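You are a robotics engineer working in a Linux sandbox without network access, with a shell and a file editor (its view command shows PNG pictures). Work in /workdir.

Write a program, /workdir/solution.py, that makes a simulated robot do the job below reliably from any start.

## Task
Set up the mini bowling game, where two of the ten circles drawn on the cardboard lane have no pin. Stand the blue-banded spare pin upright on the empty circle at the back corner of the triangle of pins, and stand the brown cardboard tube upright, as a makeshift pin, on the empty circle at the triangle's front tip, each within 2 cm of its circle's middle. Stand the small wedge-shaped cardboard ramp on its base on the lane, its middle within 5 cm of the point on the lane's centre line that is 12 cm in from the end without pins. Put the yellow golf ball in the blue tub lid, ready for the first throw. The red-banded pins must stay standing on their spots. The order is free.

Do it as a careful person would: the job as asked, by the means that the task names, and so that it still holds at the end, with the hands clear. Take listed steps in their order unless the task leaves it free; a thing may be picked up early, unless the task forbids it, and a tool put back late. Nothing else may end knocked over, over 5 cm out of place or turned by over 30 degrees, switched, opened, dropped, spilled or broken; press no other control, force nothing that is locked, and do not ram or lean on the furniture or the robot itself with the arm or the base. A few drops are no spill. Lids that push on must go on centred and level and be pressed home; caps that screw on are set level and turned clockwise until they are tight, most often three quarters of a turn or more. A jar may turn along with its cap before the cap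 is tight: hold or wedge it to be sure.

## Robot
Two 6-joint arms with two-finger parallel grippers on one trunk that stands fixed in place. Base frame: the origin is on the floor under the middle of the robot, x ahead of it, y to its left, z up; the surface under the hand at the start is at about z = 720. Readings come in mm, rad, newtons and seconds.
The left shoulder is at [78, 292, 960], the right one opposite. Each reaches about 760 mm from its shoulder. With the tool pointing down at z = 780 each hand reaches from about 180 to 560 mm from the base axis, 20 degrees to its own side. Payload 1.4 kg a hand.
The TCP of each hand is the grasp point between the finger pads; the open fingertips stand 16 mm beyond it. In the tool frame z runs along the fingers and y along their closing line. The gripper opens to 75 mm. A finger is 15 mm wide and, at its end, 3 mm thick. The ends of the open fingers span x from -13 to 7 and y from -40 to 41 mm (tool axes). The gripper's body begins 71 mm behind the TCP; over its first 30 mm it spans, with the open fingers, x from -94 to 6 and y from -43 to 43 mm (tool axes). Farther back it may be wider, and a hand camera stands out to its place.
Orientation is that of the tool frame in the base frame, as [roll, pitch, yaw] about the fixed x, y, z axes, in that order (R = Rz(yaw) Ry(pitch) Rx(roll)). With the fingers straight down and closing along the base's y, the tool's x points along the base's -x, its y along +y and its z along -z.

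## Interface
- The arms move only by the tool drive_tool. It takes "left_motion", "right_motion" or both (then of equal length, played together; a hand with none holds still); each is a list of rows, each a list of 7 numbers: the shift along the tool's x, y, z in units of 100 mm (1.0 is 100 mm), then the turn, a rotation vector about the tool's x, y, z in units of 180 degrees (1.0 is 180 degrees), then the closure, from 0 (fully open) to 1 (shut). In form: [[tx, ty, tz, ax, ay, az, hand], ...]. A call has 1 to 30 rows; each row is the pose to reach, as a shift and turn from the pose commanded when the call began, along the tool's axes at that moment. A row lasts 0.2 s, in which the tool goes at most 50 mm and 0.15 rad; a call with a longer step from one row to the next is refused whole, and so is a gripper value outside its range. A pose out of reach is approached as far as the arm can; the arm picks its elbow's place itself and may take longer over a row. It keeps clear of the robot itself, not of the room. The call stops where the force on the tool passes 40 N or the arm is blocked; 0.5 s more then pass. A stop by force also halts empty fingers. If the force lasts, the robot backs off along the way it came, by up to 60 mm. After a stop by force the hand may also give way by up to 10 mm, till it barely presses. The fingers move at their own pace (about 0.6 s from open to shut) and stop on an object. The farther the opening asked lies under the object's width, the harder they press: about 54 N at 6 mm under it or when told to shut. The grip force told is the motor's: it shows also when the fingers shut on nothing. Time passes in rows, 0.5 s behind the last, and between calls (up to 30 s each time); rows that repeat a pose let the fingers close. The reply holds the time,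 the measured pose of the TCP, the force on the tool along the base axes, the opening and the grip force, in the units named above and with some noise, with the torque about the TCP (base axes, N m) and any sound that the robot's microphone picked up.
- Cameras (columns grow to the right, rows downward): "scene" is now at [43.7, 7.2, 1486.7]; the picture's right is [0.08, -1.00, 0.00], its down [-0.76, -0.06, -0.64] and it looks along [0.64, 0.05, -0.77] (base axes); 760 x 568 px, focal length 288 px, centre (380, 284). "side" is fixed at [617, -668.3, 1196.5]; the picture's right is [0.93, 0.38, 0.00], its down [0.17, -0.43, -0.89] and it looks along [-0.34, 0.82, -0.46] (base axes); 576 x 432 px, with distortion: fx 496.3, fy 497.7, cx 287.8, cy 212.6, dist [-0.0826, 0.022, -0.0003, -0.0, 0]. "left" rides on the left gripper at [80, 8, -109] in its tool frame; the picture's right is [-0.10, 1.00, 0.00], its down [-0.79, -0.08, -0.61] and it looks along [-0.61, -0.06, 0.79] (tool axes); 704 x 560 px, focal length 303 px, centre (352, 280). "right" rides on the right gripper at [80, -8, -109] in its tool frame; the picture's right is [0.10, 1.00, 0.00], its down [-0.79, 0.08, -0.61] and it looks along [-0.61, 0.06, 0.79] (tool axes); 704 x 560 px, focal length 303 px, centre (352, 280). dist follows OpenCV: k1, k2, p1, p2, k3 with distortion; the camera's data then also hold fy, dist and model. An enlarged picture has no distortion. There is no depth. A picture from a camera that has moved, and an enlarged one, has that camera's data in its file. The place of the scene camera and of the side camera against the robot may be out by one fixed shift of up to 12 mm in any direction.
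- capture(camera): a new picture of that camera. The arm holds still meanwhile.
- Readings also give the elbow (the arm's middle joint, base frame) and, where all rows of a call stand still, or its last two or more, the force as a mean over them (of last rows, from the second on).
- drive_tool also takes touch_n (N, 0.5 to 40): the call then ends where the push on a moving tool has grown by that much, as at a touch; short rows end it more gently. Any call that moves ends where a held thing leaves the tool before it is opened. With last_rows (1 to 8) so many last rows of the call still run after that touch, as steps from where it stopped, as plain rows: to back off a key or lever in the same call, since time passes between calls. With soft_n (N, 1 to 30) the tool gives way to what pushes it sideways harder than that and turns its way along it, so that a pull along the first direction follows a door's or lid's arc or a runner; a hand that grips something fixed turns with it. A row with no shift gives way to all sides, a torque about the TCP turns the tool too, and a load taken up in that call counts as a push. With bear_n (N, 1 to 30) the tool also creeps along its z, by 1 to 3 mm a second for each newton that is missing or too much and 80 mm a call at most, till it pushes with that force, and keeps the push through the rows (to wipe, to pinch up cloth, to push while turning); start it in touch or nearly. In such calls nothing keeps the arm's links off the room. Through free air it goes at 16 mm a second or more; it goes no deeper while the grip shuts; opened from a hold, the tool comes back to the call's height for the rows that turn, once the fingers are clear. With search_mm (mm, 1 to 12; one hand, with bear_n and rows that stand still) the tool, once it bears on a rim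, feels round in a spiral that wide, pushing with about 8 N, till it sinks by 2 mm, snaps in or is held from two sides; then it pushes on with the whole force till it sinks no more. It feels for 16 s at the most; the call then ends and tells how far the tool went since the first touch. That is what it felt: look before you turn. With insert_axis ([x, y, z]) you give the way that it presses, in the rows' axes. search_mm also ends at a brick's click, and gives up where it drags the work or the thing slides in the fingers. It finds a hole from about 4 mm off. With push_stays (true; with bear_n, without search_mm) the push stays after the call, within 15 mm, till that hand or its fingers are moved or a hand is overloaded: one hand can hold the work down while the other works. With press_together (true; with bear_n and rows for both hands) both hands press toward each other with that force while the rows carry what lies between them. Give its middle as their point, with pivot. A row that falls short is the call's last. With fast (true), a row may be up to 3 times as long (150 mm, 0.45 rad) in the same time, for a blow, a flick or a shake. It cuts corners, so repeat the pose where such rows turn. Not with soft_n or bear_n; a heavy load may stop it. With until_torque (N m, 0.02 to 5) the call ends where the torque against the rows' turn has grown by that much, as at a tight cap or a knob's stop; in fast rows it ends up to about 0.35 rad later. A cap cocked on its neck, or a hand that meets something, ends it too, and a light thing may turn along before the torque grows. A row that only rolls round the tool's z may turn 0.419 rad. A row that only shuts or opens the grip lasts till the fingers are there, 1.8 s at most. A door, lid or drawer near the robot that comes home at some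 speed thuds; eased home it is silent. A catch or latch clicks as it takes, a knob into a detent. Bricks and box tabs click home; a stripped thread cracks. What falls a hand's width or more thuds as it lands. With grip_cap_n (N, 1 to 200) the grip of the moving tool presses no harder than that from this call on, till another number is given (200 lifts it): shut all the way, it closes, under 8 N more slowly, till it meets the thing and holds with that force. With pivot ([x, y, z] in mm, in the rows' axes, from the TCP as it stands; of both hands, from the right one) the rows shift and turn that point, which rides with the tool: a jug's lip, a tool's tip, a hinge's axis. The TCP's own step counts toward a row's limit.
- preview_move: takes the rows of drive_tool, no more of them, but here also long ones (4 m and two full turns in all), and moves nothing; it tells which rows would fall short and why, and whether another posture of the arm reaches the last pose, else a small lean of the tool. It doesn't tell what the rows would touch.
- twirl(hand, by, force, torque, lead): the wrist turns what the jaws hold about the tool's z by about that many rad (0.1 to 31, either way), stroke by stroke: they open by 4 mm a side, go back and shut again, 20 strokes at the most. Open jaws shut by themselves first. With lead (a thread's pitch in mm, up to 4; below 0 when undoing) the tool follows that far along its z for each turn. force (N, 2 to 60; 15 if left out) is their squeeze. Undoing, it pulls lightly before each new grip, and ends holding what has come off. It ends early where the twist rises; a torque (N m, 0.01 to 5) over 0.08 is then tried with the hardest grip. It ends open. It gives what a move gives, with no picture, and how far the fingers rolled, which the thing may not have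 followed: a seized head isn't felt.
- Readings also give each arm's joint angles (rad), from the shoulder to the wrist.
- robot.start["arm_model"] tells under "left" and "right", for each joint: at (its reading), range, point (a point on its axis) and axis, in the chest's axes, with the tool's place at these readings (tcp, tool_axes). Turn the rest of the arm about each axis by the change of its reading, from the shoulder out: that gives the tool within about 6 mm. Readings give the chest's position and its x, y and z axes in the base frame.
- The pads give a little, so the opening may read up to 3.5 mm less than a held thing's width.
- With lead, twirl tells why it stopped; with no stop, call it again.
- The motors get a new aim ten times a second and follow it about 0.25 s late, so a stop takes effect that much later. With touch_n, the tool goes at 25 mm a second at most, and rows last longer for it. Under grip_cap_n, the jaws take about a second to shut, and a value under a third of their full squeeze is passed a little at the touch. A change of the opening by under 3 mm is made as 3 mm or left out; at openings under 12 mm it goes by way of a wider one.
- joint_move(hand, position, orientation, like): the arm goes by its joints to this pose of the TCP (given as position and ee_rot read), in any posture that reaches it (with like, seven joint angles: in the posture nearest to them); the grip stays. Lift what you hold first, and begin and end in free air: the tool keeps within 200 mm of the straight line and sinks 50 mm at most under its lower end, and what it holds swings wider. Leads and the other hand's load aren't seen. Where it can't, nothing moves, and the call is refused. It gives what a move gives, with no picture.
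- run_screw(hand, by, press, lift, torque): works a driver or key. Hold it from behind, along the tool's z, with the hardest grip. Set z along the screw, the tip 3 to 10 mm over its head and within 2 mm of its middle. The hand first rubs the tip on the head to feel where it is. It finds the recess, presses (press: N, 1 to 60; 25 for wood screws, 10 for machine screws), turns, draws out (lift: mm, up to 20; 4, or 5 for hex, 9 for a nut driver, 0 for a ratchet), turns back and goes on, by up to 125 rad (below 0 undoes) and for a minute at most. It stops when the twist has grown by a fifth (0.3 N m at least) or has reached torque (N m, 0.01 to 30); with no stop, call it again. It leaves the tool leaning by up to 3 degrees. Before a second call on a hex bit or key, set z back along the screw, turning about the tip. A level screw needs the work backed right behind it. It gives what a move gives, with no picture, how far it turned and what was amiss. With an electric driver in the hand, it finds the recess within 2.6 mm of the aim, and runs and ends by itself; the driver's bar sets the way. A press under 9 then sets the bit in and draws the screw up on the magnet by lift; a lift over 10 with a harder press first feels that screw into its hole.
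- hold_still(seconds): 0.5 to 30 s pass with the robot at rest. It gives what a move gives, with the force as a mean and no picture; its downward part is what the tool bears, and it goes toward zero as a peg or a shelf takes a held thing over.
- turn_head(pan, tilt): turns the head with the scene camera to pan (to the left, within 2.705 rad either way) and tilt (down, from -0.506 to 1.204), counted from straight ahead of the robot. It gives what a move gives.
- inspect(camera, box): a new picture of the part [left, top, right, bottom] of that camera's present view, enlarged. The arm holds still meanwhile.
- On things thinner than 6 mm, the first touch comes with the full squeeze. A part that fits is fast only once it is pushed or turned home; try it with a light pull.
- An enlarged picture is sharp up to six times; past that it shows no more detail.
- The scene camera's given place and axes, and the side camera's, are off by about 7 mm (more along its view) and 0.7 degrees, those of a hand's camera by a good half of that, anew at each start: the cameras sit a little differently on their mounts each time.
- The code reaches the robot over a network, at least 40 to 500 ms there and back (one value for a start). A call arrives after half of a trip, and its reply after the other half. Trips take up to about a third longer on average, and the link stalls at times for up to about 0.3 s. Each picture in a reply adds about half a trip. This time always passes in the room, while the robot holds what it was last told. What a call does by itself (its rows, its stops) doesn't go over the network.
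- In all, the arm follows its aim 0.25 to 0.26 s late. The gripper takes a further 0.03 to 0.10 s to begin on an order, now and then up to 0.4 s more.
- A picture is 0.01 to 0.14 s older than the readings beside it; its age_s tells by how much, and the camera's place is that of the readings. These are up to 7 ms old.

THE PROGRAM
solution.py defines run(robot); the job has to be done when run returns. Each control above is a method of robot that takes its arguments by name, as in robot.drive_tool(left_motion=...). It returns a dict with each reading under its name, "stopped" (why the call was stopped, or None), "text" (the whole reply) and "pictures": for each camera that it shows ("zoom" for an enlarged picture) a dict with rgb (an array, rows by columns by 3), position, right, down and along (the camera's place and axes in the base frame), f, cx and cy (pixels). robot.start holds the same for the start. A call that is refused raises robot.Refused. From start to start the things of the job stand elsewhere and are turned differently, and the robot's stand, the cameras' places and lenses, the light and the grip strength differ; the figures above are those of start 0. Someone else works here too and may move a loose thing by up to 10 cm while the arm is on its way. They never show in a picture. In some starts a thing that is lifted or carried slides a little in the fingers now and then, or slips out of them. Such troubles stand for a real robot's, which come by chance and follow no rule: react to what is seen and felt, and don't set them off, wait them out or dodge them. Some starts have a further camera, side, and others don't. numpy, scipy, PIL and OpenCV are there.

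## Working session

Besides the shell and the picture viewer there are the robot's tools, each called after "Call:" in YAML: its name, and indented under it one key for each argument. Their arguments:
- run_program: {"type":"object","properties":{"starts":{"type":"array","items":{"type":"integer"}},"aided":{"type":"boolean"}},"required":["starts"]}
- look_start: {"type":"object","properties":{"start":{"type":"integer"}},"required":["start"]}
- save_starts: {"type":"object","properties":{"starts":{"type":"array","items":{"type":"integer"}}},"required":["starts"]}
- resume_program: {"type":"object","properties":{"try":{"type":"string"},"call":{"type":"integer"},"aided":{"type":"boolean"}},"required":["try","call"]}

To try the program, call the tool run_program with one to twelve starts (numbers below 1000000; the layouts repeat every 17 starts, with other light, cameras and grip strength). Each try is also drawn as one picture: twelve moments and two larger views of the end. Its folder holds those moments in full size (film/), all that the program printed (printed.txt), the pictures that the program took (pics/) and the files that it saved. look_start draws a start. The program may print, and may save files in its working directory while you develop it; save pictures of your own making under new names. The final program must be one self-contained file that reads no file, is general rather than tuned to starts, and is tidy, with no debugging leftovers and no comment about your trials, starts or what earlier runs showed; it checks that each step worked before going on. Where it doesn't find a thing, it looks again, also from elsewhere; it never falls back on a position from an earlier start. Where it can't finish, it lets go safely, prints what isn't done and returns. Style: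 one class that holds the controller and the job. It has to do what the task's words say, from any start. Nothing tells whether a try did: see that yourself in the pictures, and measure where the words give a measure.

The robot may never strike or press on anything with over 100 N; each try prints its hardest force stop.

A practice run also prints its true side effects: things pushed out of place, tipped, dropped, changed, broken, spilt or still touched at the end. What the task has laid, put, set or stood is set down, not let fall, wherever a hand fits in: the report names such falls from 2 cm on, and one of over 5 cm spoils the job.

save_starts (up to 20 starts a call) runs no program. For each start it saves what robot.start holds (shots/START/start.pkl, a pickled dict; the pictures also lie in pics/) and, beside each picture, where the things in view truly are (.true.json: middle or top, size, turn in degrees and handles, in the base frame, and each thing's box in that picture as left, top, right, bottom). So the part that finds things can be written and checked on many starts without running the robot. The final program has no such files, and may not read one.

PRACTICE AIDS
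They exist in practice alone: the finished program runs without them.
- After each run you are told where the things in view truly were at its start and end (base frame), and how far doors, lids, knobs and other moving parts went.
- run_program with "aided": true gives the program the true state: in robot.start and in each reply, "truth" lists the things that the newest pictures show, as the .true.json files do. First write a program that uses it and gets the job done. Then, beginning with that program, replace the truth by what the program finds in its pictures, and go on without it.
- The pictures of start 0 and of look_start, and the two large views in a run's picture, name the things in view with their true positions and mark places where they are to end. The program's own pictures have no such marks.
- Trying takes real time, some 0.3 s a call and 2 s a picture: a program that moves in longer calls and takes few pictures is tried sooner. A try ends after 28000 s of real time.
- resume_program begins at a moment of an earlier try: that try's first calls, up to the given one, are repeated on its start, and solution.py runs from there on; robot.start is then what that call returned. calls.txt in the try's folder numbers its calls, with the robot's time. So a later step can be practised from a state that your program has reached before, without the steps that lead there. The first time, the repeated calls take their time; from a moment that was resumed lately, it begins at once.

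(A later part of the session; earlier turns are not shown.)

View /workdir/dev/m_side0.png

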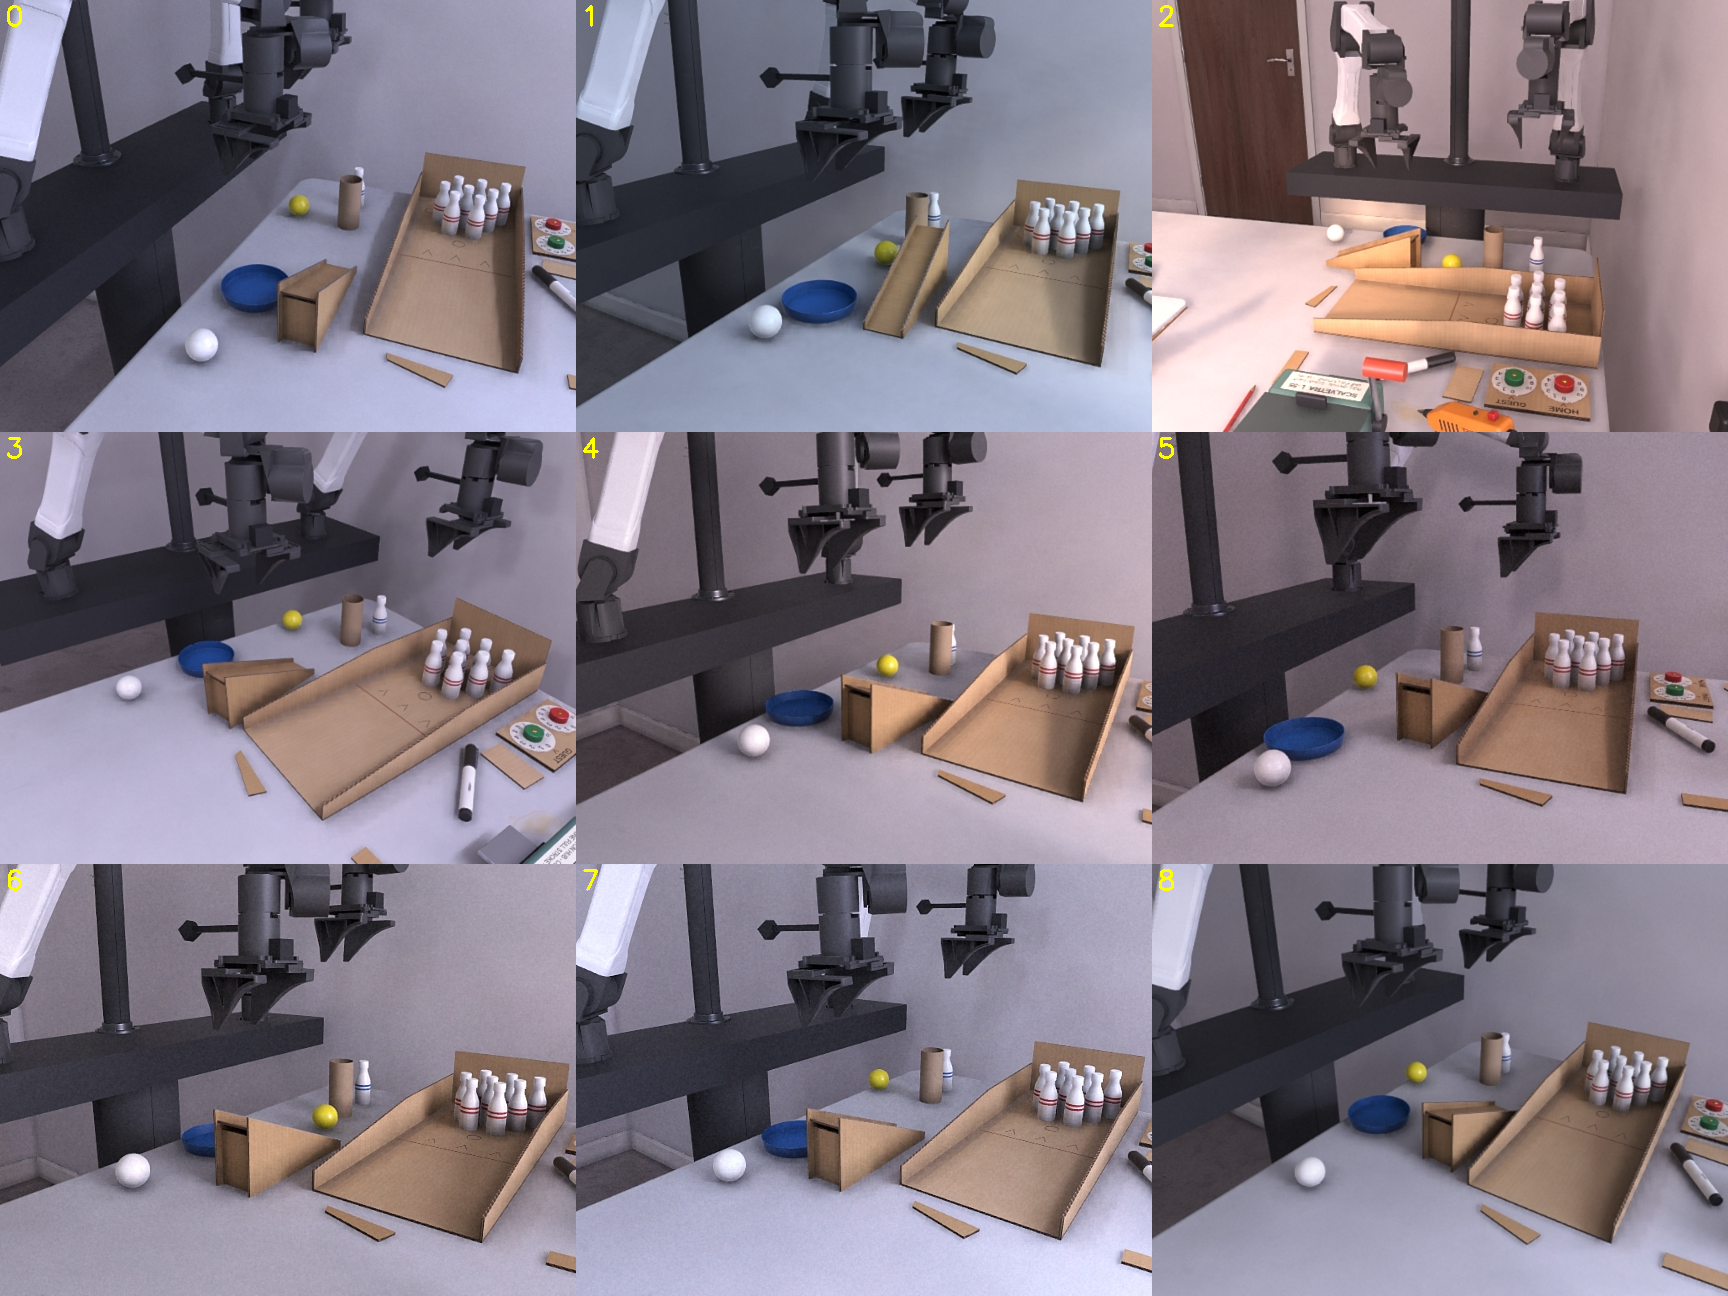

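View /workdir/dev/m_scene0.png

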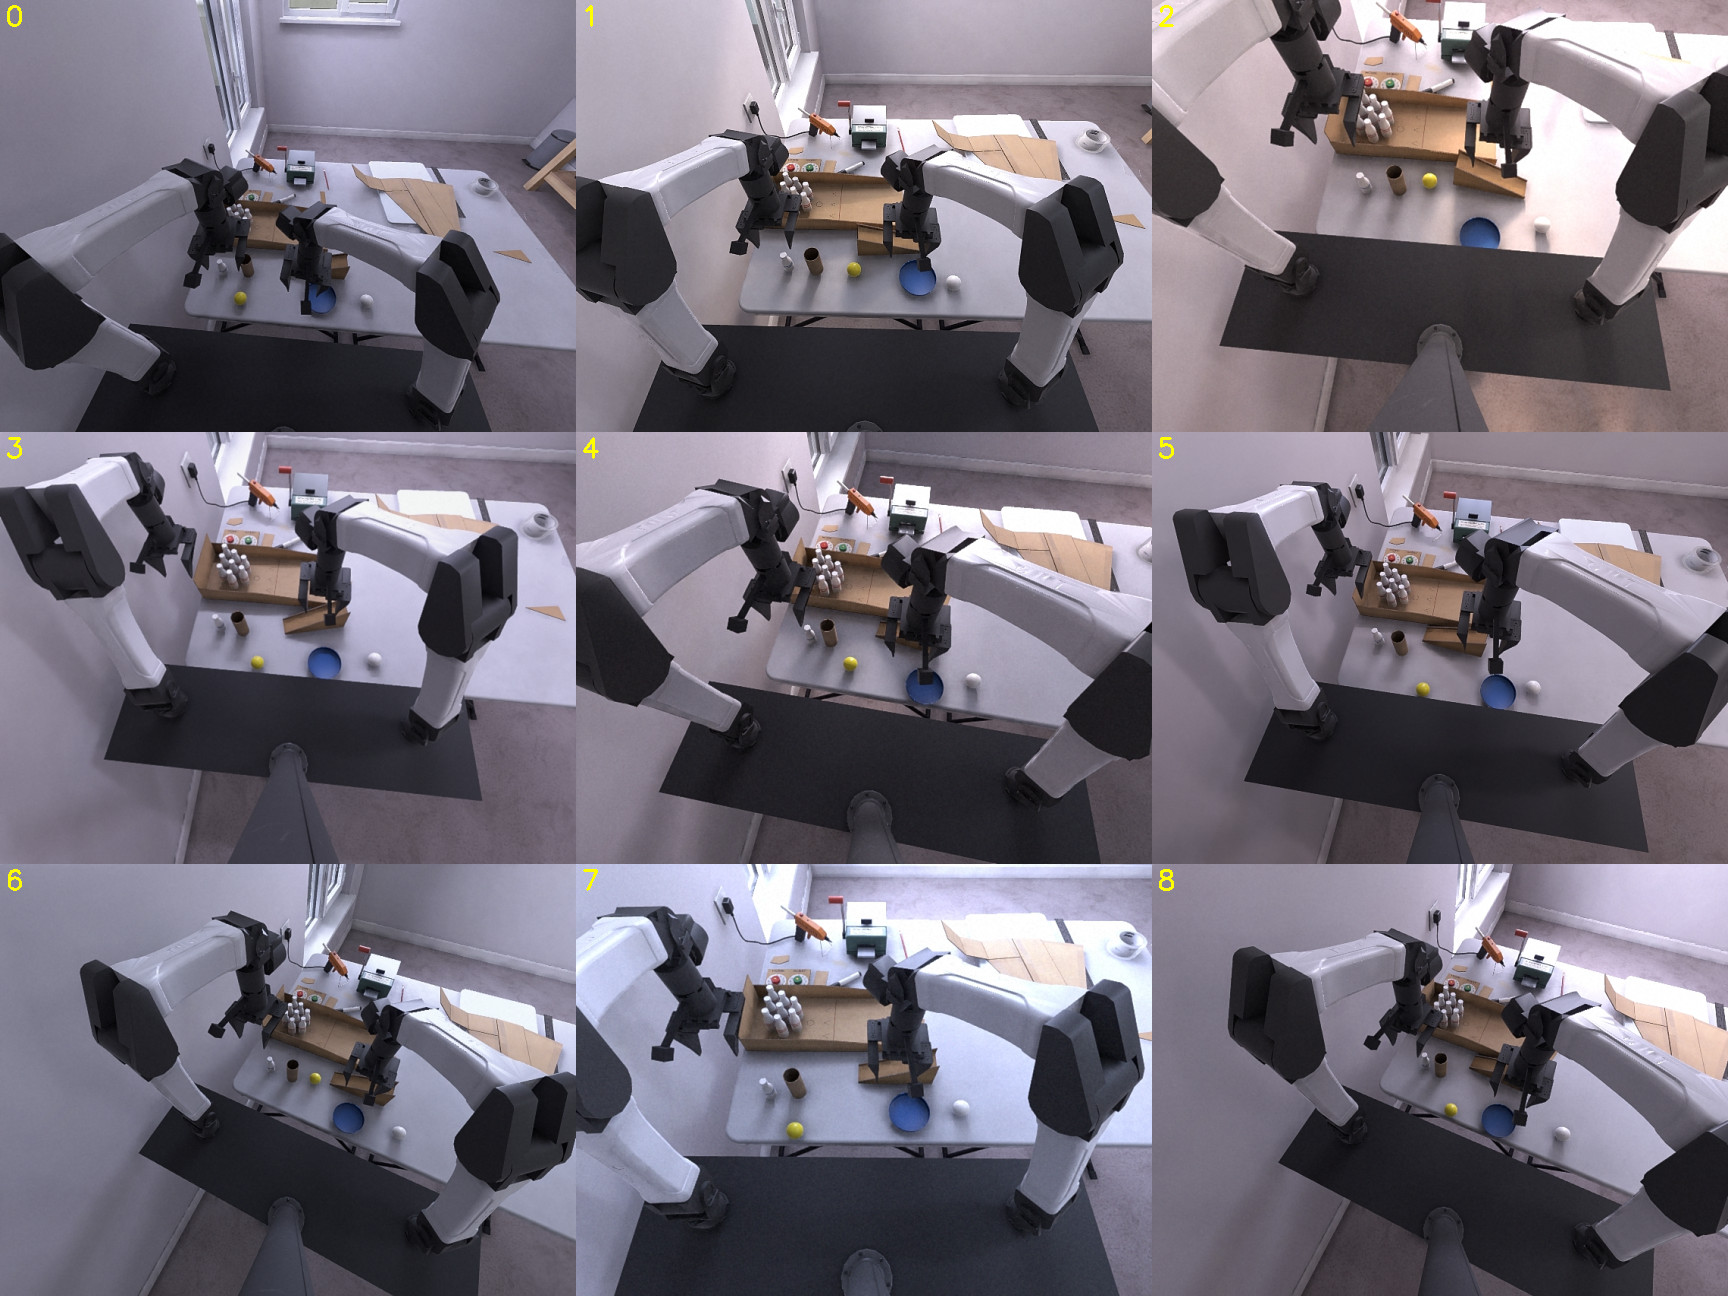

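```bash
cd /workdir; cat > dev/kin.py <<'E'
import numpy as np, pickle
from scipy.spatial.transform import Rotation as Rot
def rv(v): return Rot.from_rotvec(v).as_matrix()
class Arm:
    def __init__(s,model,chest=(0,0,960.)):
        k=[0,1,3,4,5,6]
        s.q0=np.array(model['at'])[k]; s.lim=np.array(model['range'])[k]
        s.pt=np.array(model['point'])[k]+chest; s.ax=np.array(model['axis'])[k]
        s.ax/=np.linalg.norm(s.ax,axis=1)[:,None]
        s.tcp=np.array(model['tcp'])+chest
        u,_,v=np.linalg.svd(np.array(model['tool_axes']).T); s.R0=u@v
    def fk(s,q,jac=False):
        R=np.eye(3); t=np.zeros(3); P=[];A=[]
        for i in range(6):
            P.append(R@s.pt[i]+t); A.append(R@s.ax[i])
            Ri=rv(s.ax[i]*(q[i]-s.q0[i])); t=t+R@(s.pt[i]-Ri@s.pt[i]); R=R@Ri
        p=R@s.tcp+t
        if jac:
            P=np.array(P);A=np.array(A)
            return p,R@s.R0,np.vstack([np.cross(A,p-P).T,A.T]),P
        return p,R@s.R0
    def ik(s,p,R,q=None):
        q=s.q0.copy() if q is None else q.copy()
        for it in range(80):
            pp,RR,J,_=s.fk(q,True)
            e=np.r_[p-pp,200*Rot.from_matrix(R@RR.T).as_rotvec()]; J[3:]*=200
            if np.linalg.norm(e)<0.05: break
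            d=np.linalg.solve(J.T@J+100*np.eye(6),J.T@e); d*=min(1,0.3/np.abs(d).max())
            q=np.clip(q+d,s.lim[:,0],s.lim[:,1])
        return q,np.linalg.norm(e)
def tool(yaw,tilt,roll=0):
    "fingers down, leaning forward by tilt, heading yaw (deg)"
    return Rot.from_euler('ZXY',[yaw,roll,-tilt],degrees=True).as_matrix()@np.diag([-1.,1,-1])
if __name__=='__main__':
    st=pickle.load(open('shots/0/start.pkl','rb'))
    A={h:Arm(st['arm_model'][h]) for h in ('left','right')}
    np.set_printoptions(precision=2,suppress=True)
    print(tool(0,30))
    for s in range(1,17,3):
        s2=pickle.load(open(f'shots/{s}/start.pkl','rb'))
        for h in A:
            q=np.array(s2[h+'_joint angles'])[[0,1,3,4,5,6]]
            p,R=A[h].fk(q); print(s,h,p-s2[h+'_position'],np.degrees(Rot.from_matrix(R@Rot.from_euler('xyz',s2[h+'_ee_rot']).as_matrix().T).as_rotvec()))
    for name,p in [('tube',(663,222,810)),('tube',(663,222,860)),('tube',(613,172,810)),('pin',(596,347,800)),('pin',(596,347,880))]:
        az=np.degrees(np.arctan2(p[1]-300,p[0]-60))
        for t in (20,25,30,35,40,45):
            q,e=A['left'].ik(np.array(p,float),tool(az,t)); print(name,p,t,q,round(e,1))
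E
python3 dev/kin.py
```

```text
[[-0.87  0.    0.5 ]
 [ 0.    1.    0.  ]
 [-0.5   0.   -0.87]]
1 left [-0.37  0.16  0.11] [0.07 0.09 0.15]
1 right [ 0.33 -0.01  0.48] [ 0.08 -0.14 -0.09]
4 left [0.   0.01 0.  ] [ 0.06 -0.1   0.03]
4 right [0.09 0.48 0.22] [ 0.07 -0.04  0.03]
7 left [-0.12  0.14 -0.13] [ 0.03  0.15 -0.02]
7 right [ 0.11 -0.27 -0.37] [0.01 0.04 0.02]
10 left [-0.04 -0.09  0.41] [ 0.03  0.03 -0.02]
10 right [-0.21  0.32  0.16] [ 0.08  0.   -0.03]
13 left [ 0.1   0.28 -0.03] [ 0.06  0.05 -0.02]
13 right [-0.54  0.13  0.08] [-0.04  0.02  0.02]
16 left [-0.06 -0.04  0.26] [ 0.02  0.07 -0.02]
16 right [ 0.39 -0.13 -0.07] [ 0.01 -0.08  0.02]
tube (663, 222, 810) 20 [0.13 1.45 0.14 1.15 1.57 0.  ] 29.6
tube (663, 222, 810) 25 [0.13 1.48 0.1  1.11 1.57 0.  ] 13.9
tube (663, 222, 810) 30 [0.13 1.29 0.49 0.84 1.57 0.  ] 0.0
tube (663, 222, 810) 35 [0.13 1.12 0.86 0.55 1.57 0.  ] 0.0
tube (663, 222, 810) 40 [0.13 1.03 1.08 0.33 1.57 0.  ] 0.0
tube (663, 222, 810) 45 [0.13 0.97 1.25 0.14 1.57 0.  ] 0.0
tube (663, 222, 860) 20 [0.13 1.42 0.03 1.27 1.57 0.  ] 36.2
tube (663, 222, 860) 25 [0.13 1.41 0.04 1.21 1.57 0.  ] 20.8
tube (663, 222, 860) 30 [0.13 1.34 0.2  1.07 1.57 0.  ] 4.0
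tube (663, 222, 860) 35 [0.13 1.09 0.72 0.72 1.57 0.  ] 0.0
tube (663, 222, 860) 40 [0.13 0.97 0.99 0.49 1.57 0.  ] 0.0
tube (663, 222, 860) 45 [0.13 0.89 1.18 0.29 1.57 0.  ] 0.0
tube (613, 172, 810) 20 [0.23 1.32 0.39 1.08 1.57 0.  ] 0.0
tube (613, 172, 810) 25 [0.23 1.1  0.84 0.76 1.57 0.  ] 0.0
tube (613, 172, 810) 30 [0.23 1.   1.07 0.55 1.57 0.  ] 0.0
tube (613, 172, 810) 35 [0.23 0.92 1.25 0.36 1.57 0.  ] 0.0
tube (613, 172, 810) 40 [0.23 0.86 1.4  0.18 1.57 0.  ] 0.0
tube (613, 172, 810) 45 [0.23 0.82 1.53 0.01 1.57 0.  ] 0.0
pin (596, 347, 800) 20 [-0.09  1.06  0.95  0.78  1.57  0.  ] 0.0
pin (596, 347, 800) 25 [-0.09  0.96  1.16  0.59  1.57  0.  ] 0.0
pin (596, 347, 800) 30 [-0.09  0.88  1.33  0.41  1.57  0.  ] 0.0
pin (596, 347, 800) 35 [-0.09  0.82  1.48  0.23  1.57  0.  ] 0.0
pin (596, 347, 800) 40 [-0.09  0.78  1.6   0.06  1.57  0.  ] 0.0
pin (596, 347, 800) 45 [-0.09  0.74  1.72 -0.11  1.57  0.  ] 0.0
pin (596, 347, 880) 20 [-0.09  1.03  0.69  1.08  1.57  0.  ] 0.0
pin (596, 347, 880) 25 [-0.09  0.89  0.97  0.85  1.57  0.  ] 0.0
pin (596, 347, 880) 30 [-0.09  0.78  1.17  0.66  1.57  0.  ] 0.0
pin (596, 347, 880) 35 [-0.09  0.7   1.34  0.48  1.57  0.  ] 0.0
pin (596, 347, 880) 40 [-0.09  0.64  1.49  0.31  1.57  0.  ] 0.0
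pin (596, 347, 880) 45 [-0.09  0.59  1.62  0.14  1.57  0.  ] 0.0
```

```bash
cd /workdir; python3 -c "
import cv2,numpy as np
a=cv2.imread('shots/2/pics/000_left.png'); b=cv2.imread('shots/2/pics/000_right.png'); c=cv2.imread('shots/10/pics/000_left.png'); d=cv2.imread('shots/10/pics/000_right.png')
cv2.imwrite('dev/t.png',np.vstack([np.hstack([a,b]),np.hstack([c,d])]))"
```

```text
(no output)
```

View /workdir/dev/t.png

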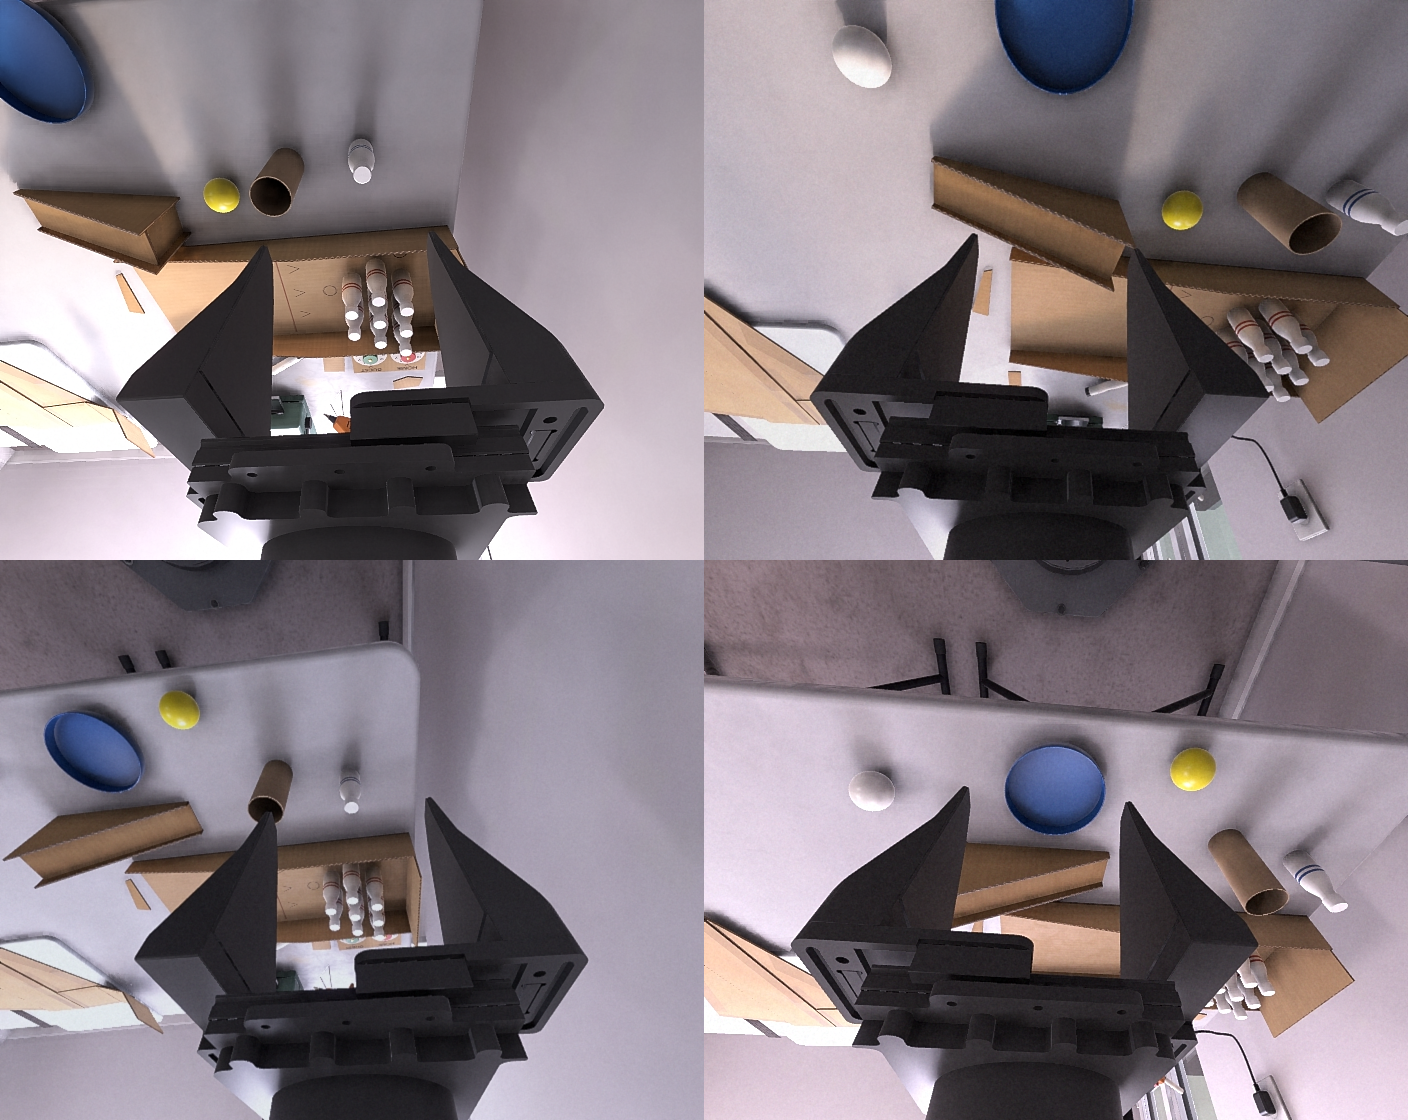

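```bash
cd /workdir; cat > dev/reach.py <<'E'
from kin import *
import itertools
st=pickle.load(open('../shots/0/start.pkl','rb'))
A={h:Arm(st['arm_model'][h]) for h in ('left','right')}
def aik(h,p,R):
    "closed form"
    sg=1 if h=='left' else -1
    z=R[:,2]; W=p-R[:,0]*44.4-z*166.0
    d=W[:2]-(60,300*sg); az=np.arctan2(d[1],d[0]); r=np.array([np.cos(az),np.sin(az),0]); n=np.array([-r[1],r[0],0])
    zp=z-n*(z@n); s5=z@n; zp/=np.linalg.norm(zp)
    J4=W-74*zp; v=J4-(np.array([60,300*sg,960])+20*r); D=np.linalg.norm(v)
    a5=np.cross(zp,n)  # radial when the tool is down
    y0=np.cross(z,-a5); j6=np.arctan2(-(R[:,0]@y0),R[:,0]@-a5)
    return D,np.degrees(j6),np.degrees(np.arcsin(s5)),np.degrees(az)
if __name__=='__main__':
    print(aik('left',np.array([663,222,810.]),tool(-7.4,30)), 2*0+np.hypot(*[264,0]))
    for h in A:
        for tgt in [(563,-5),(613,-5),(613,45),(663,45)]:
            for hi in (1,-1):
              for roll in (0,10,20):
                out=[]
                for dyaw in (0,15,30,40):
                    best=None
                    for sgn in (1,-1):
                      for flip in (0,180):
                        for tilt in (-20,0,20,30,40):
                          for rs in (1,-1):
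                            a=90+sgn*dyaw; u=np.array([np.cos(np.radians(a)),np.sin(np.radians(a)),0])
                            p=np.array([tgt[0]-20,tgt[1]+(10 if h=='left' else -10),765.])+u*hi*30
                            D,j6,j5,az=aik(h,p,tool(a+flip,tilt,rs*roll))
                            if abs(j6)<112 and (best is None or D<best[0]): best=(round(D),a+flip,tilt,round(j6))
                    out.append(best)
                print(h,tgt,'hi',hi,'roll',roll,out)
E
cd dev; python3 reach.py
```

```text
(np.float64(512.761831149161), np.float64(-0.027597460836921144), np.float64(-0.015933400416315417), np.float64(-7.368133197935174)) 264.0
left (563, -5) hi 1 roll 0 [(479, 270, 40, -63), (443, 285, 40, -44), (417, 300, 40, -28), (405, 310, 40, -18)]
left (563, -5) hi 1 roll 10 [(443, 270, 40, -63), (414, 285, 40, -46), (397, 300, 40, -31), (392, 310, 40, -21)]
left (563, -5) hi 1 roll 20 [(409, 270, 40, -64), (387, 285, 40, -48), (379, 300, 40, -34), (381, 310, 40, -25)]
left (563, -5) hi -1 roll 0 [(499, 270, 40, -56), (480, 285, 40, -39), (466, 300, 40, -25), (460, 310, 40, -16)]
left (563, -5) hi -1 roll 10 [(465, 270, 40, -57), (453, 285, 40, -41), (448, 300, 40, -28), (449, 310, 40, -20)]
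left (563, -5) hi -1 roll 20 [(433, 270, 40, -58), (429, 285, 40, -44), (432, 300, 40, -32), (439, 310, 40, -24)]
left (613, -5) hi 1 roll 0 [(527, 270, 40, -65), (491, 285, 40, -46), (463, 300, 40, -30), (450, 310, 40, -20)]
left (613, -5) hi 1 roll 10 [(491, 270, 40, -65), (461, 285, 40, -48), (442, 300, 40, -33), (436, 310, 40, -23)]
left (613, -5) hi 1 roll 20 [(456, 270, 40, -66), (433, 285, 40, -51), (423, 300, 40, -37), (423, 310, 40, -28)]
left (613, -5) hi -1 roll 0 [(546, 270, 40, -58), (525, 285, 40, -41), (511, 300, 40, -27), (505, 310, 40, -18)]
left (613, -5) hi -1 roll 10 [(511, 270, 40, -59), (498, 285, 40, -44), (492, 300, 40, -30), (492, 310, 40, -22)]
left (613, -5) hi -1 roll 20 [(478, 270, 40, -61), (472, 285, 40, -47), (474, 300, 40, -34), (480, 310, 40, -26)]
left (613, 45) hi 1 roll 0 [(517, 270, 40, -71), (478, 285, 40, -52), (448, 300, 40, -35), (433, 310, 40, -24)]
left (613, 45) hi 1 roll 10 [(479, 270, 40, -71), (446, 285, 40, -53), (424, 300, 40, -37), (415, 310, 40, -27)]
left (613, 45) hi 1 roll 20 [(442, 270, 40, -71), (416, 285, 40, -55), (402, 300, 40, -40), (400, 310, 40, -31)]
left (613, 45) hi -1 roll 0 [(530, 270, 40, -64), (508, 285, 40, -46), (492, 300, 40, -31), (484, 310, 40, -22)]
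left (613, 45) hi -1 roll 10 [(494, 270, 40, -64), (478, 285, 40, -48), (470, 300, 40, -34), (469, 310, 40, -25)]
left (613, 45) hi -1 roll 20 [(459, 270, 40, -65), (450, 285, 40, -50), (450, 300, 40, -38), (455, 310, 40, -29)]
left (663, 45) hi 1 roll 0 [(567, 270, 40, -72), (528, 285, 40, -53), (496, 300, 40, -36), (481, 310, 40, -26)]
left (663, 45) hi 1 roll 10 [(528, 270, 40, -72), (495, 285, 40, -55), (472, 300, 40, -39), (462, 310, 40, -29)]
left (663, 45) hi 1 roll 20 [(491, 270, 40, -73), (464, 285, 40, -57), (449, 300, 40, -42), (445, 310, 40, -33)]
left (663, 45) hi -1 roll 0 [(578, 270, 40, -66), (556, 285, 40, -48), (539, 300, 40, -32), (531, 310, 40, -23)]
left (663, 45) hi -1 roll 10 [(541, 270, 40, -66), (525, 285, 40, -50), (517, 300, 40, -35), (515, 310, 40, -27)]
left (663, 45) hi -1 roll 20 [(507, 270, 40, -67), (497, 285, 40, -52), (496, 300, 40, -39), (499, 310, 40, -31)]
right (563, -5) hi 1 roll 0 [(495, 90, 40, 57), (475, 75, 40, 40), (462, 60, 40, 25), (456, 50, 40, 16)]
right (563, -5) hi 1 roll 10 [(461, 90, 40, 58), (449, 75, 40, 42), (443, 60, 40, 29), (444, 50, 40, 20)]
right (563, -5) hi 1 roll 20 [(429, 90, 40, 59), (424, 75, 40, 45), (427, 60, 40, 33), (433, 50, 40, 25)]
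right (563, -5) hi -1 roll 0 [(476, 90, 40, 64), (440, 75, 40, 45), (413, 60, 40, 29), (401, 50, 40, 19)]
right (563, -5) hi -1 roll 10 [(440, 90, 40, 64), (411, 75, 40, 47), (393, 60, 40, 32), (387, 50, 40, 22)]
right (563, -5) hi -1 roll 20 [(405, 90, 40, 65), (383, 75, 40, 49), (374, 60, 40, 35), (375, 50, 40, 26)]
right (613, -5) hi 1 roll 0 [(542, 90, 40, 59), (522, 75, 40, 42), (507, 60, 40, 27), (500, 50, 40, 18)]
right (613, -5) hi 1 roll 10 [(507, 90, 40, 60), (494, 75, 40, 44), (487, 60, 40, 31), (487, 50, 40, 22)]
right (613, -5) hi 1 roll 20 [(474, 90, 40, 62), (468, 75, 40, 47), (469, 60, 40, 35), (475, 50, 40, 27)]
right (613, -5) hi -1 roll 0 [(525, 90, 40, 66), (488, 75, 40, 47), (460, 60, 40, 31), (446, 50, 40, 21)]
right (613, -5) hi -1 roll 10 [(488, 90, 40, 66), (458, 75, 40, 49), (438, 60, 40, 34), (431, 50, 40, 24)]
right (613, -5) hi -1 roll 20 [(453, 90, 40, 67), (429, 75, 40, 51), (418, 60, 40, 37), (418, 50, 40, 28)]
right (613, 45) hi 1 roll 0 [(561, 90, 40, 54), (542, 75, 40, 38), (529, 60, 40, 24), (523, 50, 40, 15)]
right (613, 45) hi 1 roll 10 [(528, 90, 40, 56), (516, 75, 40, 41), (512, 60, 40, 27), (512, 50, 40, 19)]
right (613, 45) hi 1 roll 20 [(497, 90, 40, 58), (492, 75, 40, 44), (496, 60, 40, 32), (503, 50, 40, 24)]
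right (613, 45) hi -1 roll 0 [(539, 90, 40, 60), (504, 75, 40, 42), (479, 60, 40, 26), (468, 50, 40, 17)]
right (613, 45) hi -1 roll 10 [(503, 90, 40, 61), (476, 75, 40, 45), (460, 60, 40, 30), (455, 50, 40, 20)]
right (613, 45) hi -1 roll 20 [(470, 90, 40, 62), (450, 75, 40, 47), (443, 60, 40, 34), (445, 50, 40, 25)]
right (663, 45) hi 1 roll 0 [(607, 90, 40, 57), (587, 75, 40, 40), (573, 60, 40, 26), (567, 50, 40, 17)]
right (663, 45) hi 1 roll 10 [(573, 90, 40, 58), (560, 75, 40, 43), (555, 60, 40, 29), (555, 50, 40, 21)]
right (663, 45) hi 1 roll 20 [(541, 90, 40, 60), (535, 75, 40, 46), (538, 60, 40, 34), (544, 50, 40, 26)]
right (663, 45) hi -1 roll 0 [(586, 90, 40, 63), (551, 75, 40, 44), (524, 60, 40, 28), (512, 50, 40, 19)]
right (663, 45) hi -1 roll 10 [(550, 90, 40, 63), (522, 75, 40, 46), (504, 60, 40, 32), (499, 50, 40, 22)]
right (663, 45) hi -1 roll 20 [(516, 90, 40, 64), (495, 75, 40, 49), (486, 60, 40, 36), (487, 50, 40, 27)]
```

```bash
cd /workdir; cat > solution.py <<'E'
import numpy as np, pickle
from scipy.spatial.transform import Rotation as Rot
def tool(yaw,tilt,roll=0):
    return Rot.from_euler('ZXY',[yaw,roll,-tilt],degrees=True).as_matrix()@np.diag([-1.,1,-1])
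class J:
    def __init__(s,robot):
        s.r=robot; s.last=robot.start; s.log=[]
        s.cmd={h:s.pose(h) for h in ('left','right')}
    def pose(s,h):
        return np.array(s.last[h+'_position']),Rot.from_euler('xyz',s.last[h+'_ee_rot']).as_matrix()
    def call(s,name,tag='',**k):
        r=getattr(s.r,name)(**k); s.last={**s.last,**r}
        s.log.append((name,tag,k,r,dict(s.cmd)))
        return r
    def move(s,h,p,R,g=0,step=30,**k):
        p0,R0=s.cmd[h]; p=np.array(p,float)
        d=R0.T@(p-p0); w=Rot.from_matrix(R0.T@R).as_rotvec()
        n=int(max(1,np.ceil(np.linalg.norm(d)/step),np.ceil(np.linalg.norm(w)/0.12)))
        rows=[list(d*i/n/100)+list(w*i/n/np.pi)+[g] for i in list(range(1,n+1))+[n]]
        s.cmd[h]=(p,R)
        r=s.call('drive_tool',**{h+'_motion':rows},**k)
        pp,RR=s.pose(h)
        print(h,np.round(p),'err',np.round(pp-p,1),np.round(np.degrees(Rot.from_matrix(RR@R.T).as_rotvec()),1),r['stopped'],r[h+'_force'],list(r.get('pictures',{})),r['clock'])
        return r
def run(robot):
    j=J(robot)
    r=j.move('right',(250,-330,960),tool(0,0))
    print(r['text'])
    j.move('left',(200,330,1000),tool(0,0))
    print(j.call('turn_head',pan=0.15,tilt=1.0)['text'])
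    r=j.call('capture',camera='scene'); print(r['text'])
    P=r['pictures']['scene']
    def px(P,X):
        d=np.array(X)-P['position']; z=d@P['along']; return P['cx']+P['f']*d@P['right']/z,P['cy']+P['f']*d@P['down']/z
    u,v=px(P,(460,70,730)); w=P['f']*0.42
    r=j.call('inspect',camera='scene',box=[int(u-w),int(v-w*.75),int(u+w),int(v+w*.75)]); print(r['text'],{k:(v.shape if k=='rgb' else v) for k,v in r['pictures']['zoom'].items()})
    u,v=px(P,(610,260,750)); w=P['f']*0.15
    r=j.call('inspect',camera='scene',box=[int(u-w),int(v-w*.75),int(u+w),int(v+w*.75)]); print(r['text'],{k:(v.shape if k=='rgb' else v) for k,v in r['pictures']['zoom'].items()})
    for p,y,t in [((300,260,950),0,0),((330,260,880),0,30),((370,265,850),0,30),((450,265,900),0,30),((540,295,880),0,30),((600,175,900),-12,35),((500,100,900),-25,35),((400,150,900),-25,0),((450,0,900),-70,35),((560,0,880),-70,35),((350,50,900),-40,10),((300,180,830),-20,10),((250,300,980),0,0)]:
        j.move('left',p,tool(y,t))
        r=j.call('capture',camera='left')
    for p,y,t in [((330,-200,920),20,10),((420,-200,880),70,30),((430,-160,860),90,30),((550,-120,880),70,35),((450,0,900),40,35),((300,-90,850),30,10),((250,-330,960),0,0)]:
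        j.move('right',p,tool(y,t))
        r=j.call('capture',camera='right')
    pickle.dump(j.log,open('log.pkl','wb'))
E
```

```text
(no output)
```

Call:
run_program:
  starts: [0]
  aided: true

```text
start 0: the program ran to its end; ended at 57 s after 46 calls; force stops 0; side effects: none; picture: runs/002_start0/film.png
truly, at the start (base frame, mm): blue-banded spare pin middle [392.0, 268.0, 762.0], turned 108.0 degrees; left corner spot top [545.0, 297.0, 723.0], turned 90.0 degrees; cardboard tube middle [400.0, 176.0, 770.0], turned 13.0 degrees; front pin spot top [613.0, 180.0, 723.0], turned 90.0 degrees; small trial ramp middle [430.0, -80.0, 770.0], turned 90.0 degrees; head of the lane top [613.0, -13.0, 723.0], turned 90.0 degrees; golf ball middle [293.0, 181.0, 741.0], turned 108.0 degrees; blue tub lid top [325.0, -93.0, 724.0], turned 1.0 degrees; tub lid middle [325.0, -93.0, 729.0], turned 1.0 degrees; golf ball middle [320.0, -250.0, 741.0], turned 90.0 degrees; bowling pin middle [568.0, 258.0, 766.0], turned -70.0 degrees; bowling pin middle [590.0, 219.0, 766.0], turned 170.0 degrees; tapered cardboard offcut middle [591.0, -164.0, 722.0], turned 170.0 degrees; bowling pin middle [590.0, 297.0, 766.0], turned 50.0 degrees; bowling pin middle [613.0, 258.0, 766.0], turned -110.0 degrees; bowling lane middle [613.0, 120.0, 772.0], turned 90.0 degrees
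truly, at the end (base frame, mm): blue-banded spare pin middle [392.0, 268.0, 762.0], turned 108.0 degrees; left corner spot top [545.0, 297.0, 723.0], turned 90.0 degrees; cardboard tube middle [400.0, 176.0, 770.0], turned 13.0 degrees; front pin spot top [613.0, 180.0, 723.0], turned 90.0 degrees; small trial ramp middle [445.0, 4.0, 770.0], turned 90.0 degrees; head of the lane top [613.0, -13.0, 723.0], turned 90.0 degrees; golf ball middle [293.0, 181.0, 741.0], turned 108.0 degrees; blue tub lid top [325.0, -93.0, 724.0], turned 1.0 degrees; golf ball middle [320.0, -250.0, 741.0], turned 90.0 degrees; tub lid middle [325.0, -93.0, 729.0], turned 1.0 degrees; bowling pin middle [568.0, 258.0, 766.0], turned -70.0 degrees; bowling pin middle [590.0, 297.0, 766.0], turned 50.0 degrees; bowling pin middle [590.0, 219.0, 766.0], turned 170.0 degrees; bowling pin middle [613.0, 258.0, 766.0], turned -110.0 degrees; bowling pin middle [635.0, 297.0, 766.0], turned 10.0 degrees; tapered cardboard offcut middle [591.0, -164.0, 722.0], turned 170.0 degrees
0.0, 1.0, 0.0], [0.0, 0.0, 1.0]]
head pan, tilt: [0.148, 1.0]
taken
3.12 times; it has an f, cx and cy of its own {'position': array([  33.7,   12. , 1475.8]), 'right': array([ 0.1487, -0.9889,  0.    ]), 'down': array([-0.8321, -0.1251, -0.5403]), 'along': array([ 0.5343,  0.0803, -0.8414]), 'f': 900.3, 'cx': 375.3, 'cy': 243.4, 'age_s': 0.104, 'rgb': (568, 760, 3)}
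8.74 times; it has an f, cx and cy of its own {'position': array([  33.7,   12. , 1475.8]), 'right': array([ 0.1487, -0.9889,  0.    ]), 'down': array([-0.8321, -0.1251, -0.5403]), 'along': array([ 0.5343,  0.0803, -0.8414]), 'f': 2520.1, 'cx': 812.4, 'cy': 602.9, 'age_s': 0.114, 'rgb': (568, 760, 3)}
left [300. 260. 950.] err [-2.8  1.  -0.5] [-0.1  0.2  0. ] None [-2.9, 1.0, -1.3] [] 9.8
left [330. 260. 880.] err [ 1.   0.2 -0.1] [-0.2  0.2  0.1] None [1.7, 0.8, 0.1] [] 12.1
left [370. 265. 850.] err [-3.6 -0.2 -0.3] [0.2 0.3 0.3] None [-3.1, 0.0, 1.1] [] 13.8
left [450. 265. 900.] err [-0.9 -1.2  0.8] [ 0.1 -0.4  0.3] None [-3.9, -0.1, -1.8] [] 15.9
left [540. 295. 880.] err [-0.9 -0.1  1.8] [ 0.1 -0.5  0.3] None [-4.7, -0.9, -0.3] [] 18.1
left [600. 175. 900.] err [-0.6 -0.4  4. ] [-0.1 -0.6  0.1] None [-10.5, 2.2, -2.5] [] 20.4
left [500. 100. 900.] err [ 0.5 -0.6 -4. ] [0.1 0.7 0.2] None [8.8, -4.1, 0.2] [] 22.7
left [400. 150. 900.] err [-0.1 -0.6  1.5] [-0.4 -0.3 -0. ] None [-2.6, 0.5, -0.7] [] 25.3
left [450.   0. 900.] err [2.  0.3 6.2] [-0.3 -0.6  0.4] None [1.1, -0.6, 2.1] [] 28.4
left [560.   0. 880.] err [ 0.2 -0.7  4.9] [-0.  -0.4  0.2] None [-9.5, 4.5, -1.8] [] 30.5
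left [350.  50. 900.] err [ 2.1 -1.1 -3.2] [-0.2  0.3 -0.1] None [3.6, -2.3, 0.2] [] 33.4
left [300. 180. 830.] err [-0.7 -0.5 -0.9] [ 0.   0.2 -0.3] None [2.5, -2.2, -1.1] [] 36.0
left [250. 300. 980.] err [ 0.  -0.2 -3.3] [-0.1  0.5  0. ] None [1.9, -1.8, -0.6] [] 38.8
right [ 330. -200.  920.] err [-2.7 -1.9 -1. ] [0.1 0.4 0.1] None [-2.6, -2.0, -0.3] [] 41.3
right [ 420. -200.  880.] err [-1.8 -0.9  0.6] [-0.2 -0.1 -0.3] None [-2.3, 0.6, -0.3] [] 44.2
right [ 430. -160.  860.] err [ 0.1 -3.   1.1] [-0.5 -0.3 -0.5] None [-4.5, -0.6, 0.0] [] 46.2
right [ 550. -120.  880.] err [-0.9 -1.   4.2] [ 0.2 -0.3  0. ] None [-6.6, -1.8, -0.5] [] 48.5
right [450.   0. 900.] err [-0.9 -0.5 -5.8] [-0.3  0.6  0.5] None [4.7, 2.0, 0.7] [] 51.1
right [300. -90. 850.] err [ 1.   0.7 -2.4] [-0.1  0.2 -0.1] None [-0.7, -1.1, -1.5] [] 53.8
right [ 250. -330.  960.] err [-1.6  0.2 -2.6] [-0.2  0.4  0.2] None [-0.5, 0.0, -1.9] [] 56.9
```

```bash
cd /workdir; ls runs/002_start0 runs/002_start0/*/ | head -80; head -40 runs/002_start0/printed.txt | cut -c1-250; head runs/002_start0/calls.txt | cut -c1-200
```

```text
runs/002_start0:
calls.txt
film
film.png
log.pkl
pics
printed.txt
solution.py

runs/002_start0/film/:
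00_0s.png
01_5s.png
02_7s.png
03_12s.png
04_18s.png
05_25s.png
06_31s.png
07_36s.png
08_41s.png
09_46s.png
10_54s.png
11_57s.png

runs/002_start0/pics/:
000_left.json
000_left.png
000_right.json
000_right.png
000_scene.json
000_scene.png
000_side.json
000_side.png
005_scene.json
005_scene.png
006_zoom.json
006_zoom.png
007_zoom.json
007_zoom.png
009_left.json
009_left.png
012_left.json
012_left.png
014_left.json
014_left.png
016_left.json
016_left.png
019_left.json
019_left.png
021_left.json
021_left.png
023_left.json
023_left.png
026_left.json
026_left.png
028_left.json
028_left.png
031_left.json
031_left.png
033_left.json
033_left.png
036_left.json
036_left.png
038_left.json
038_left.png
041_right.json
041_right.png
043_right.json
043_right.png
045_right.json
045_right.png
048_right.json
048_right.png
050_right.json
050_right.png
053_right.json
053_right.png
055_right.json
055_right.png
right [ 250. -330.  960.] err [-0.8 -1.  -2.8] [-0.7  0.5 -0.1] None [1.5, 0.6, -0.7] [] 3.1
clock: 3.1
left_position: [278.4, 181.8, 1003.9]
left_ee_rot: [-3.136, -0.004, 3.14]
left_force: [1.3, -0.5, 1.0]
left_torque: [-0.01, 0.0, -0.01]
left_width: 75.1
left_finger_force: 0.0
left_joint angles: [0.419, 0.063, 0.0, 1.667, 1.412, 1.564, 0.419]
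left_elbow: [93.0, 284.8, 1223.0]
right_position: [249.2, -331.0, 957.2]
right_ee_rot: [-3.129, -0.009, 3.14]
right_force: [1.5, 0.6, -0.7]
right_torque: [-0.11, -0.05, -0.03]
right_width: 75.1
right_finger_force: 0.0
right_joint angles: [-0.122, -0.131, 0.0, 2.039, 1.239, 1.585, -0.12]
right_elbow: [46.1, -298.0, 1222.1]
right joints allow a turn about the tool's z of: [2.269, -2.094]
chest position: [-0.1, 0.0, 959.9]
chest axes: [[1.0, 0.0, 0.0], [0.0, 1.0, 0.0], [0.0, 0.0, 1.0]]
head pan, tilt: [0.08, 0.873]
left [ 200.  330. 1000.] err [ 1.5 -0.6 -0.3] [ 0.1 -0.4  0.3] None [0.5, -1.8, 0.3] [] 5.3
clock: 6.6
left_position: [201.1, 329.5, 999.7]
left_ee_rot: [3.14, 0.005, -3.138]
left_force: [1.9, 0.2, 0.9]
left_torque: [-0.01, -0.05, 0.04]
left_width: 75.1
left_finger_force: 0.1
left_joint angles: [-0.159, -0.325, 0.0, 2.016, 1.445, 1.573, -0.155]
left_elbow: [-3.9, 290.1, 1210.0]
right_position: [249.4, -330.9, 957.3]
right_ee_rot: [-3.129, -0.007, 3.14]
right_force: [0.7, 1.5, -2.1]
right_torque: [-0.09, -0.04, -0.03]
right_width: 75.1
right_finger_force: 0.0
right_joint angles: [-0.122, -0.131, 0.0, 2.039, 1.239, 1.585, -0.12]
right_elbow: [46.1, -298.0, 1222.1]
1 3.1 s drive_tool
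2 5.3 s drive_tool
3 6.6 s turn_head
4 6.8 s capture
5 7.2 s inspect
6 7.7 s inspect
7 9.8 s drive_tool
8 10.0 s capture
9 12.1 s drive_tool
10 12.3 s capture
```

View /workdir/runs/002_start0/film.png

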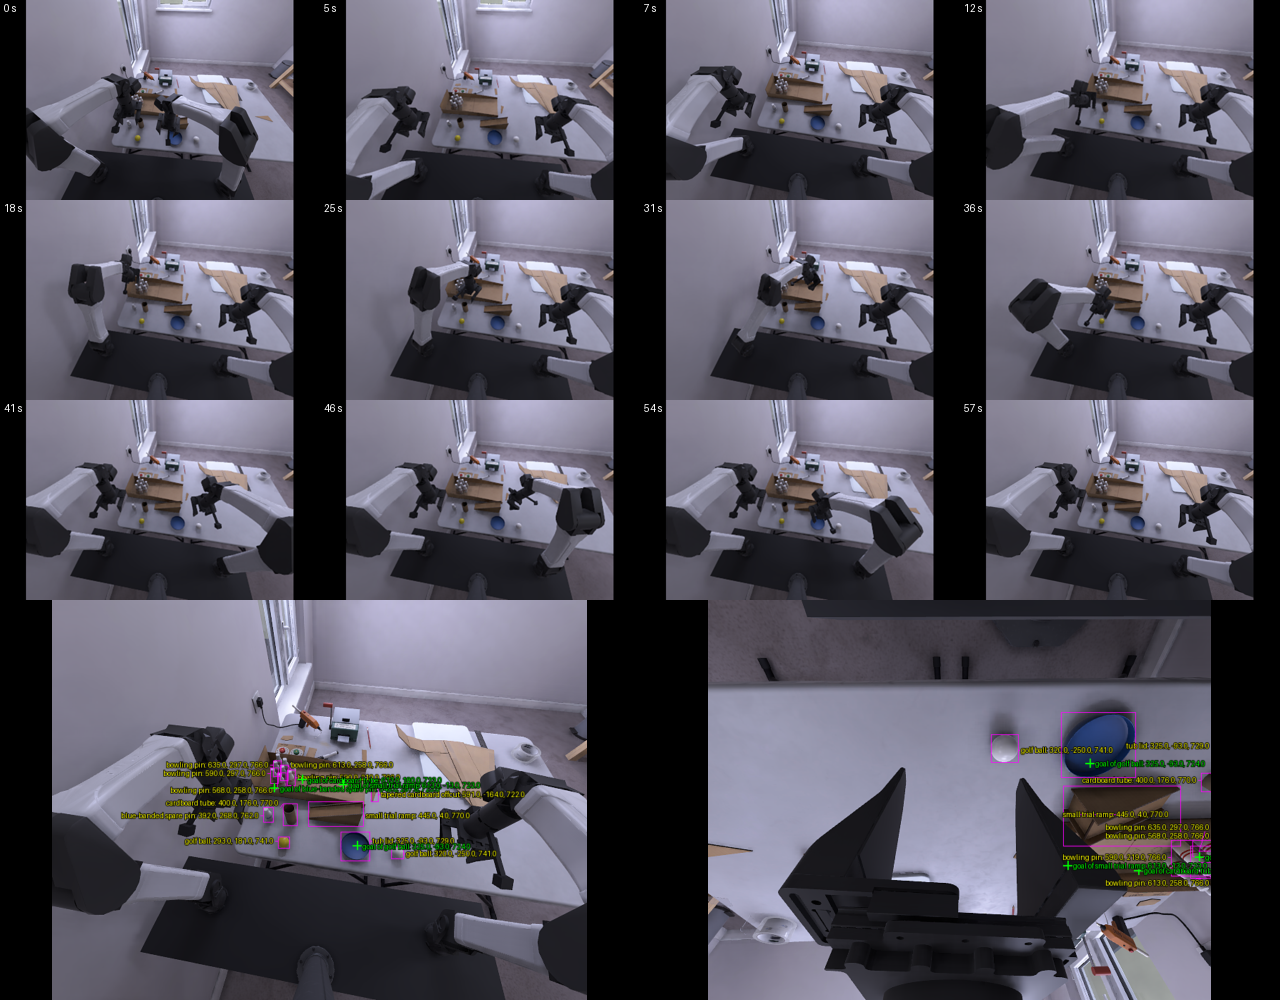

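```bash
cd /workdir; cat > dev/grid.py <<'E'
import sys,cv2,numpy as np
def grid(ims,cols,out,w=None,names=None):
    if w: ims=[cv2.resize(i,(w,int(i.shape[0]*w/i.shape[1])),interpolation=cv2.INTER_AREA) for i in ims]
    H=max(i.shape[0] for i in ims);W=max(i.shape[1] for i in ims)
    rows=-(-len(ims)//cols); G=np.zeros((rows*H,cols*W,3),np.uint8)
    for k,i in enumerate(ims):
        r,c=divmod(k,cols); G[r*H:r*H+i.shape[0],c*W:c*W+i.shape[1]]=i
        if names: cv2.putText(G,str(names[k]),(c*W+4,r*H+16),0,0.5,(0,255,255),1)
    cv2.imwrite(out,G)
if __name__=='__main__':
    cols=int(sys.argv[1]); w=int(sys.argv[2]); f=sys.argv[3:]
    grid([cv2.imread(x) for x in f],cols,'/workdir/dev/t.png',w or None,[x.split('/')[-1] for x in f])
E
python3 dev/grid.py 2 0 runs/002_start0/pics/00[67]_zoom.png runs/002_start0/pics/01[24]_left.png runs/002_start0/pics/0{19,21}_left.png
```

```text
(no output)
```

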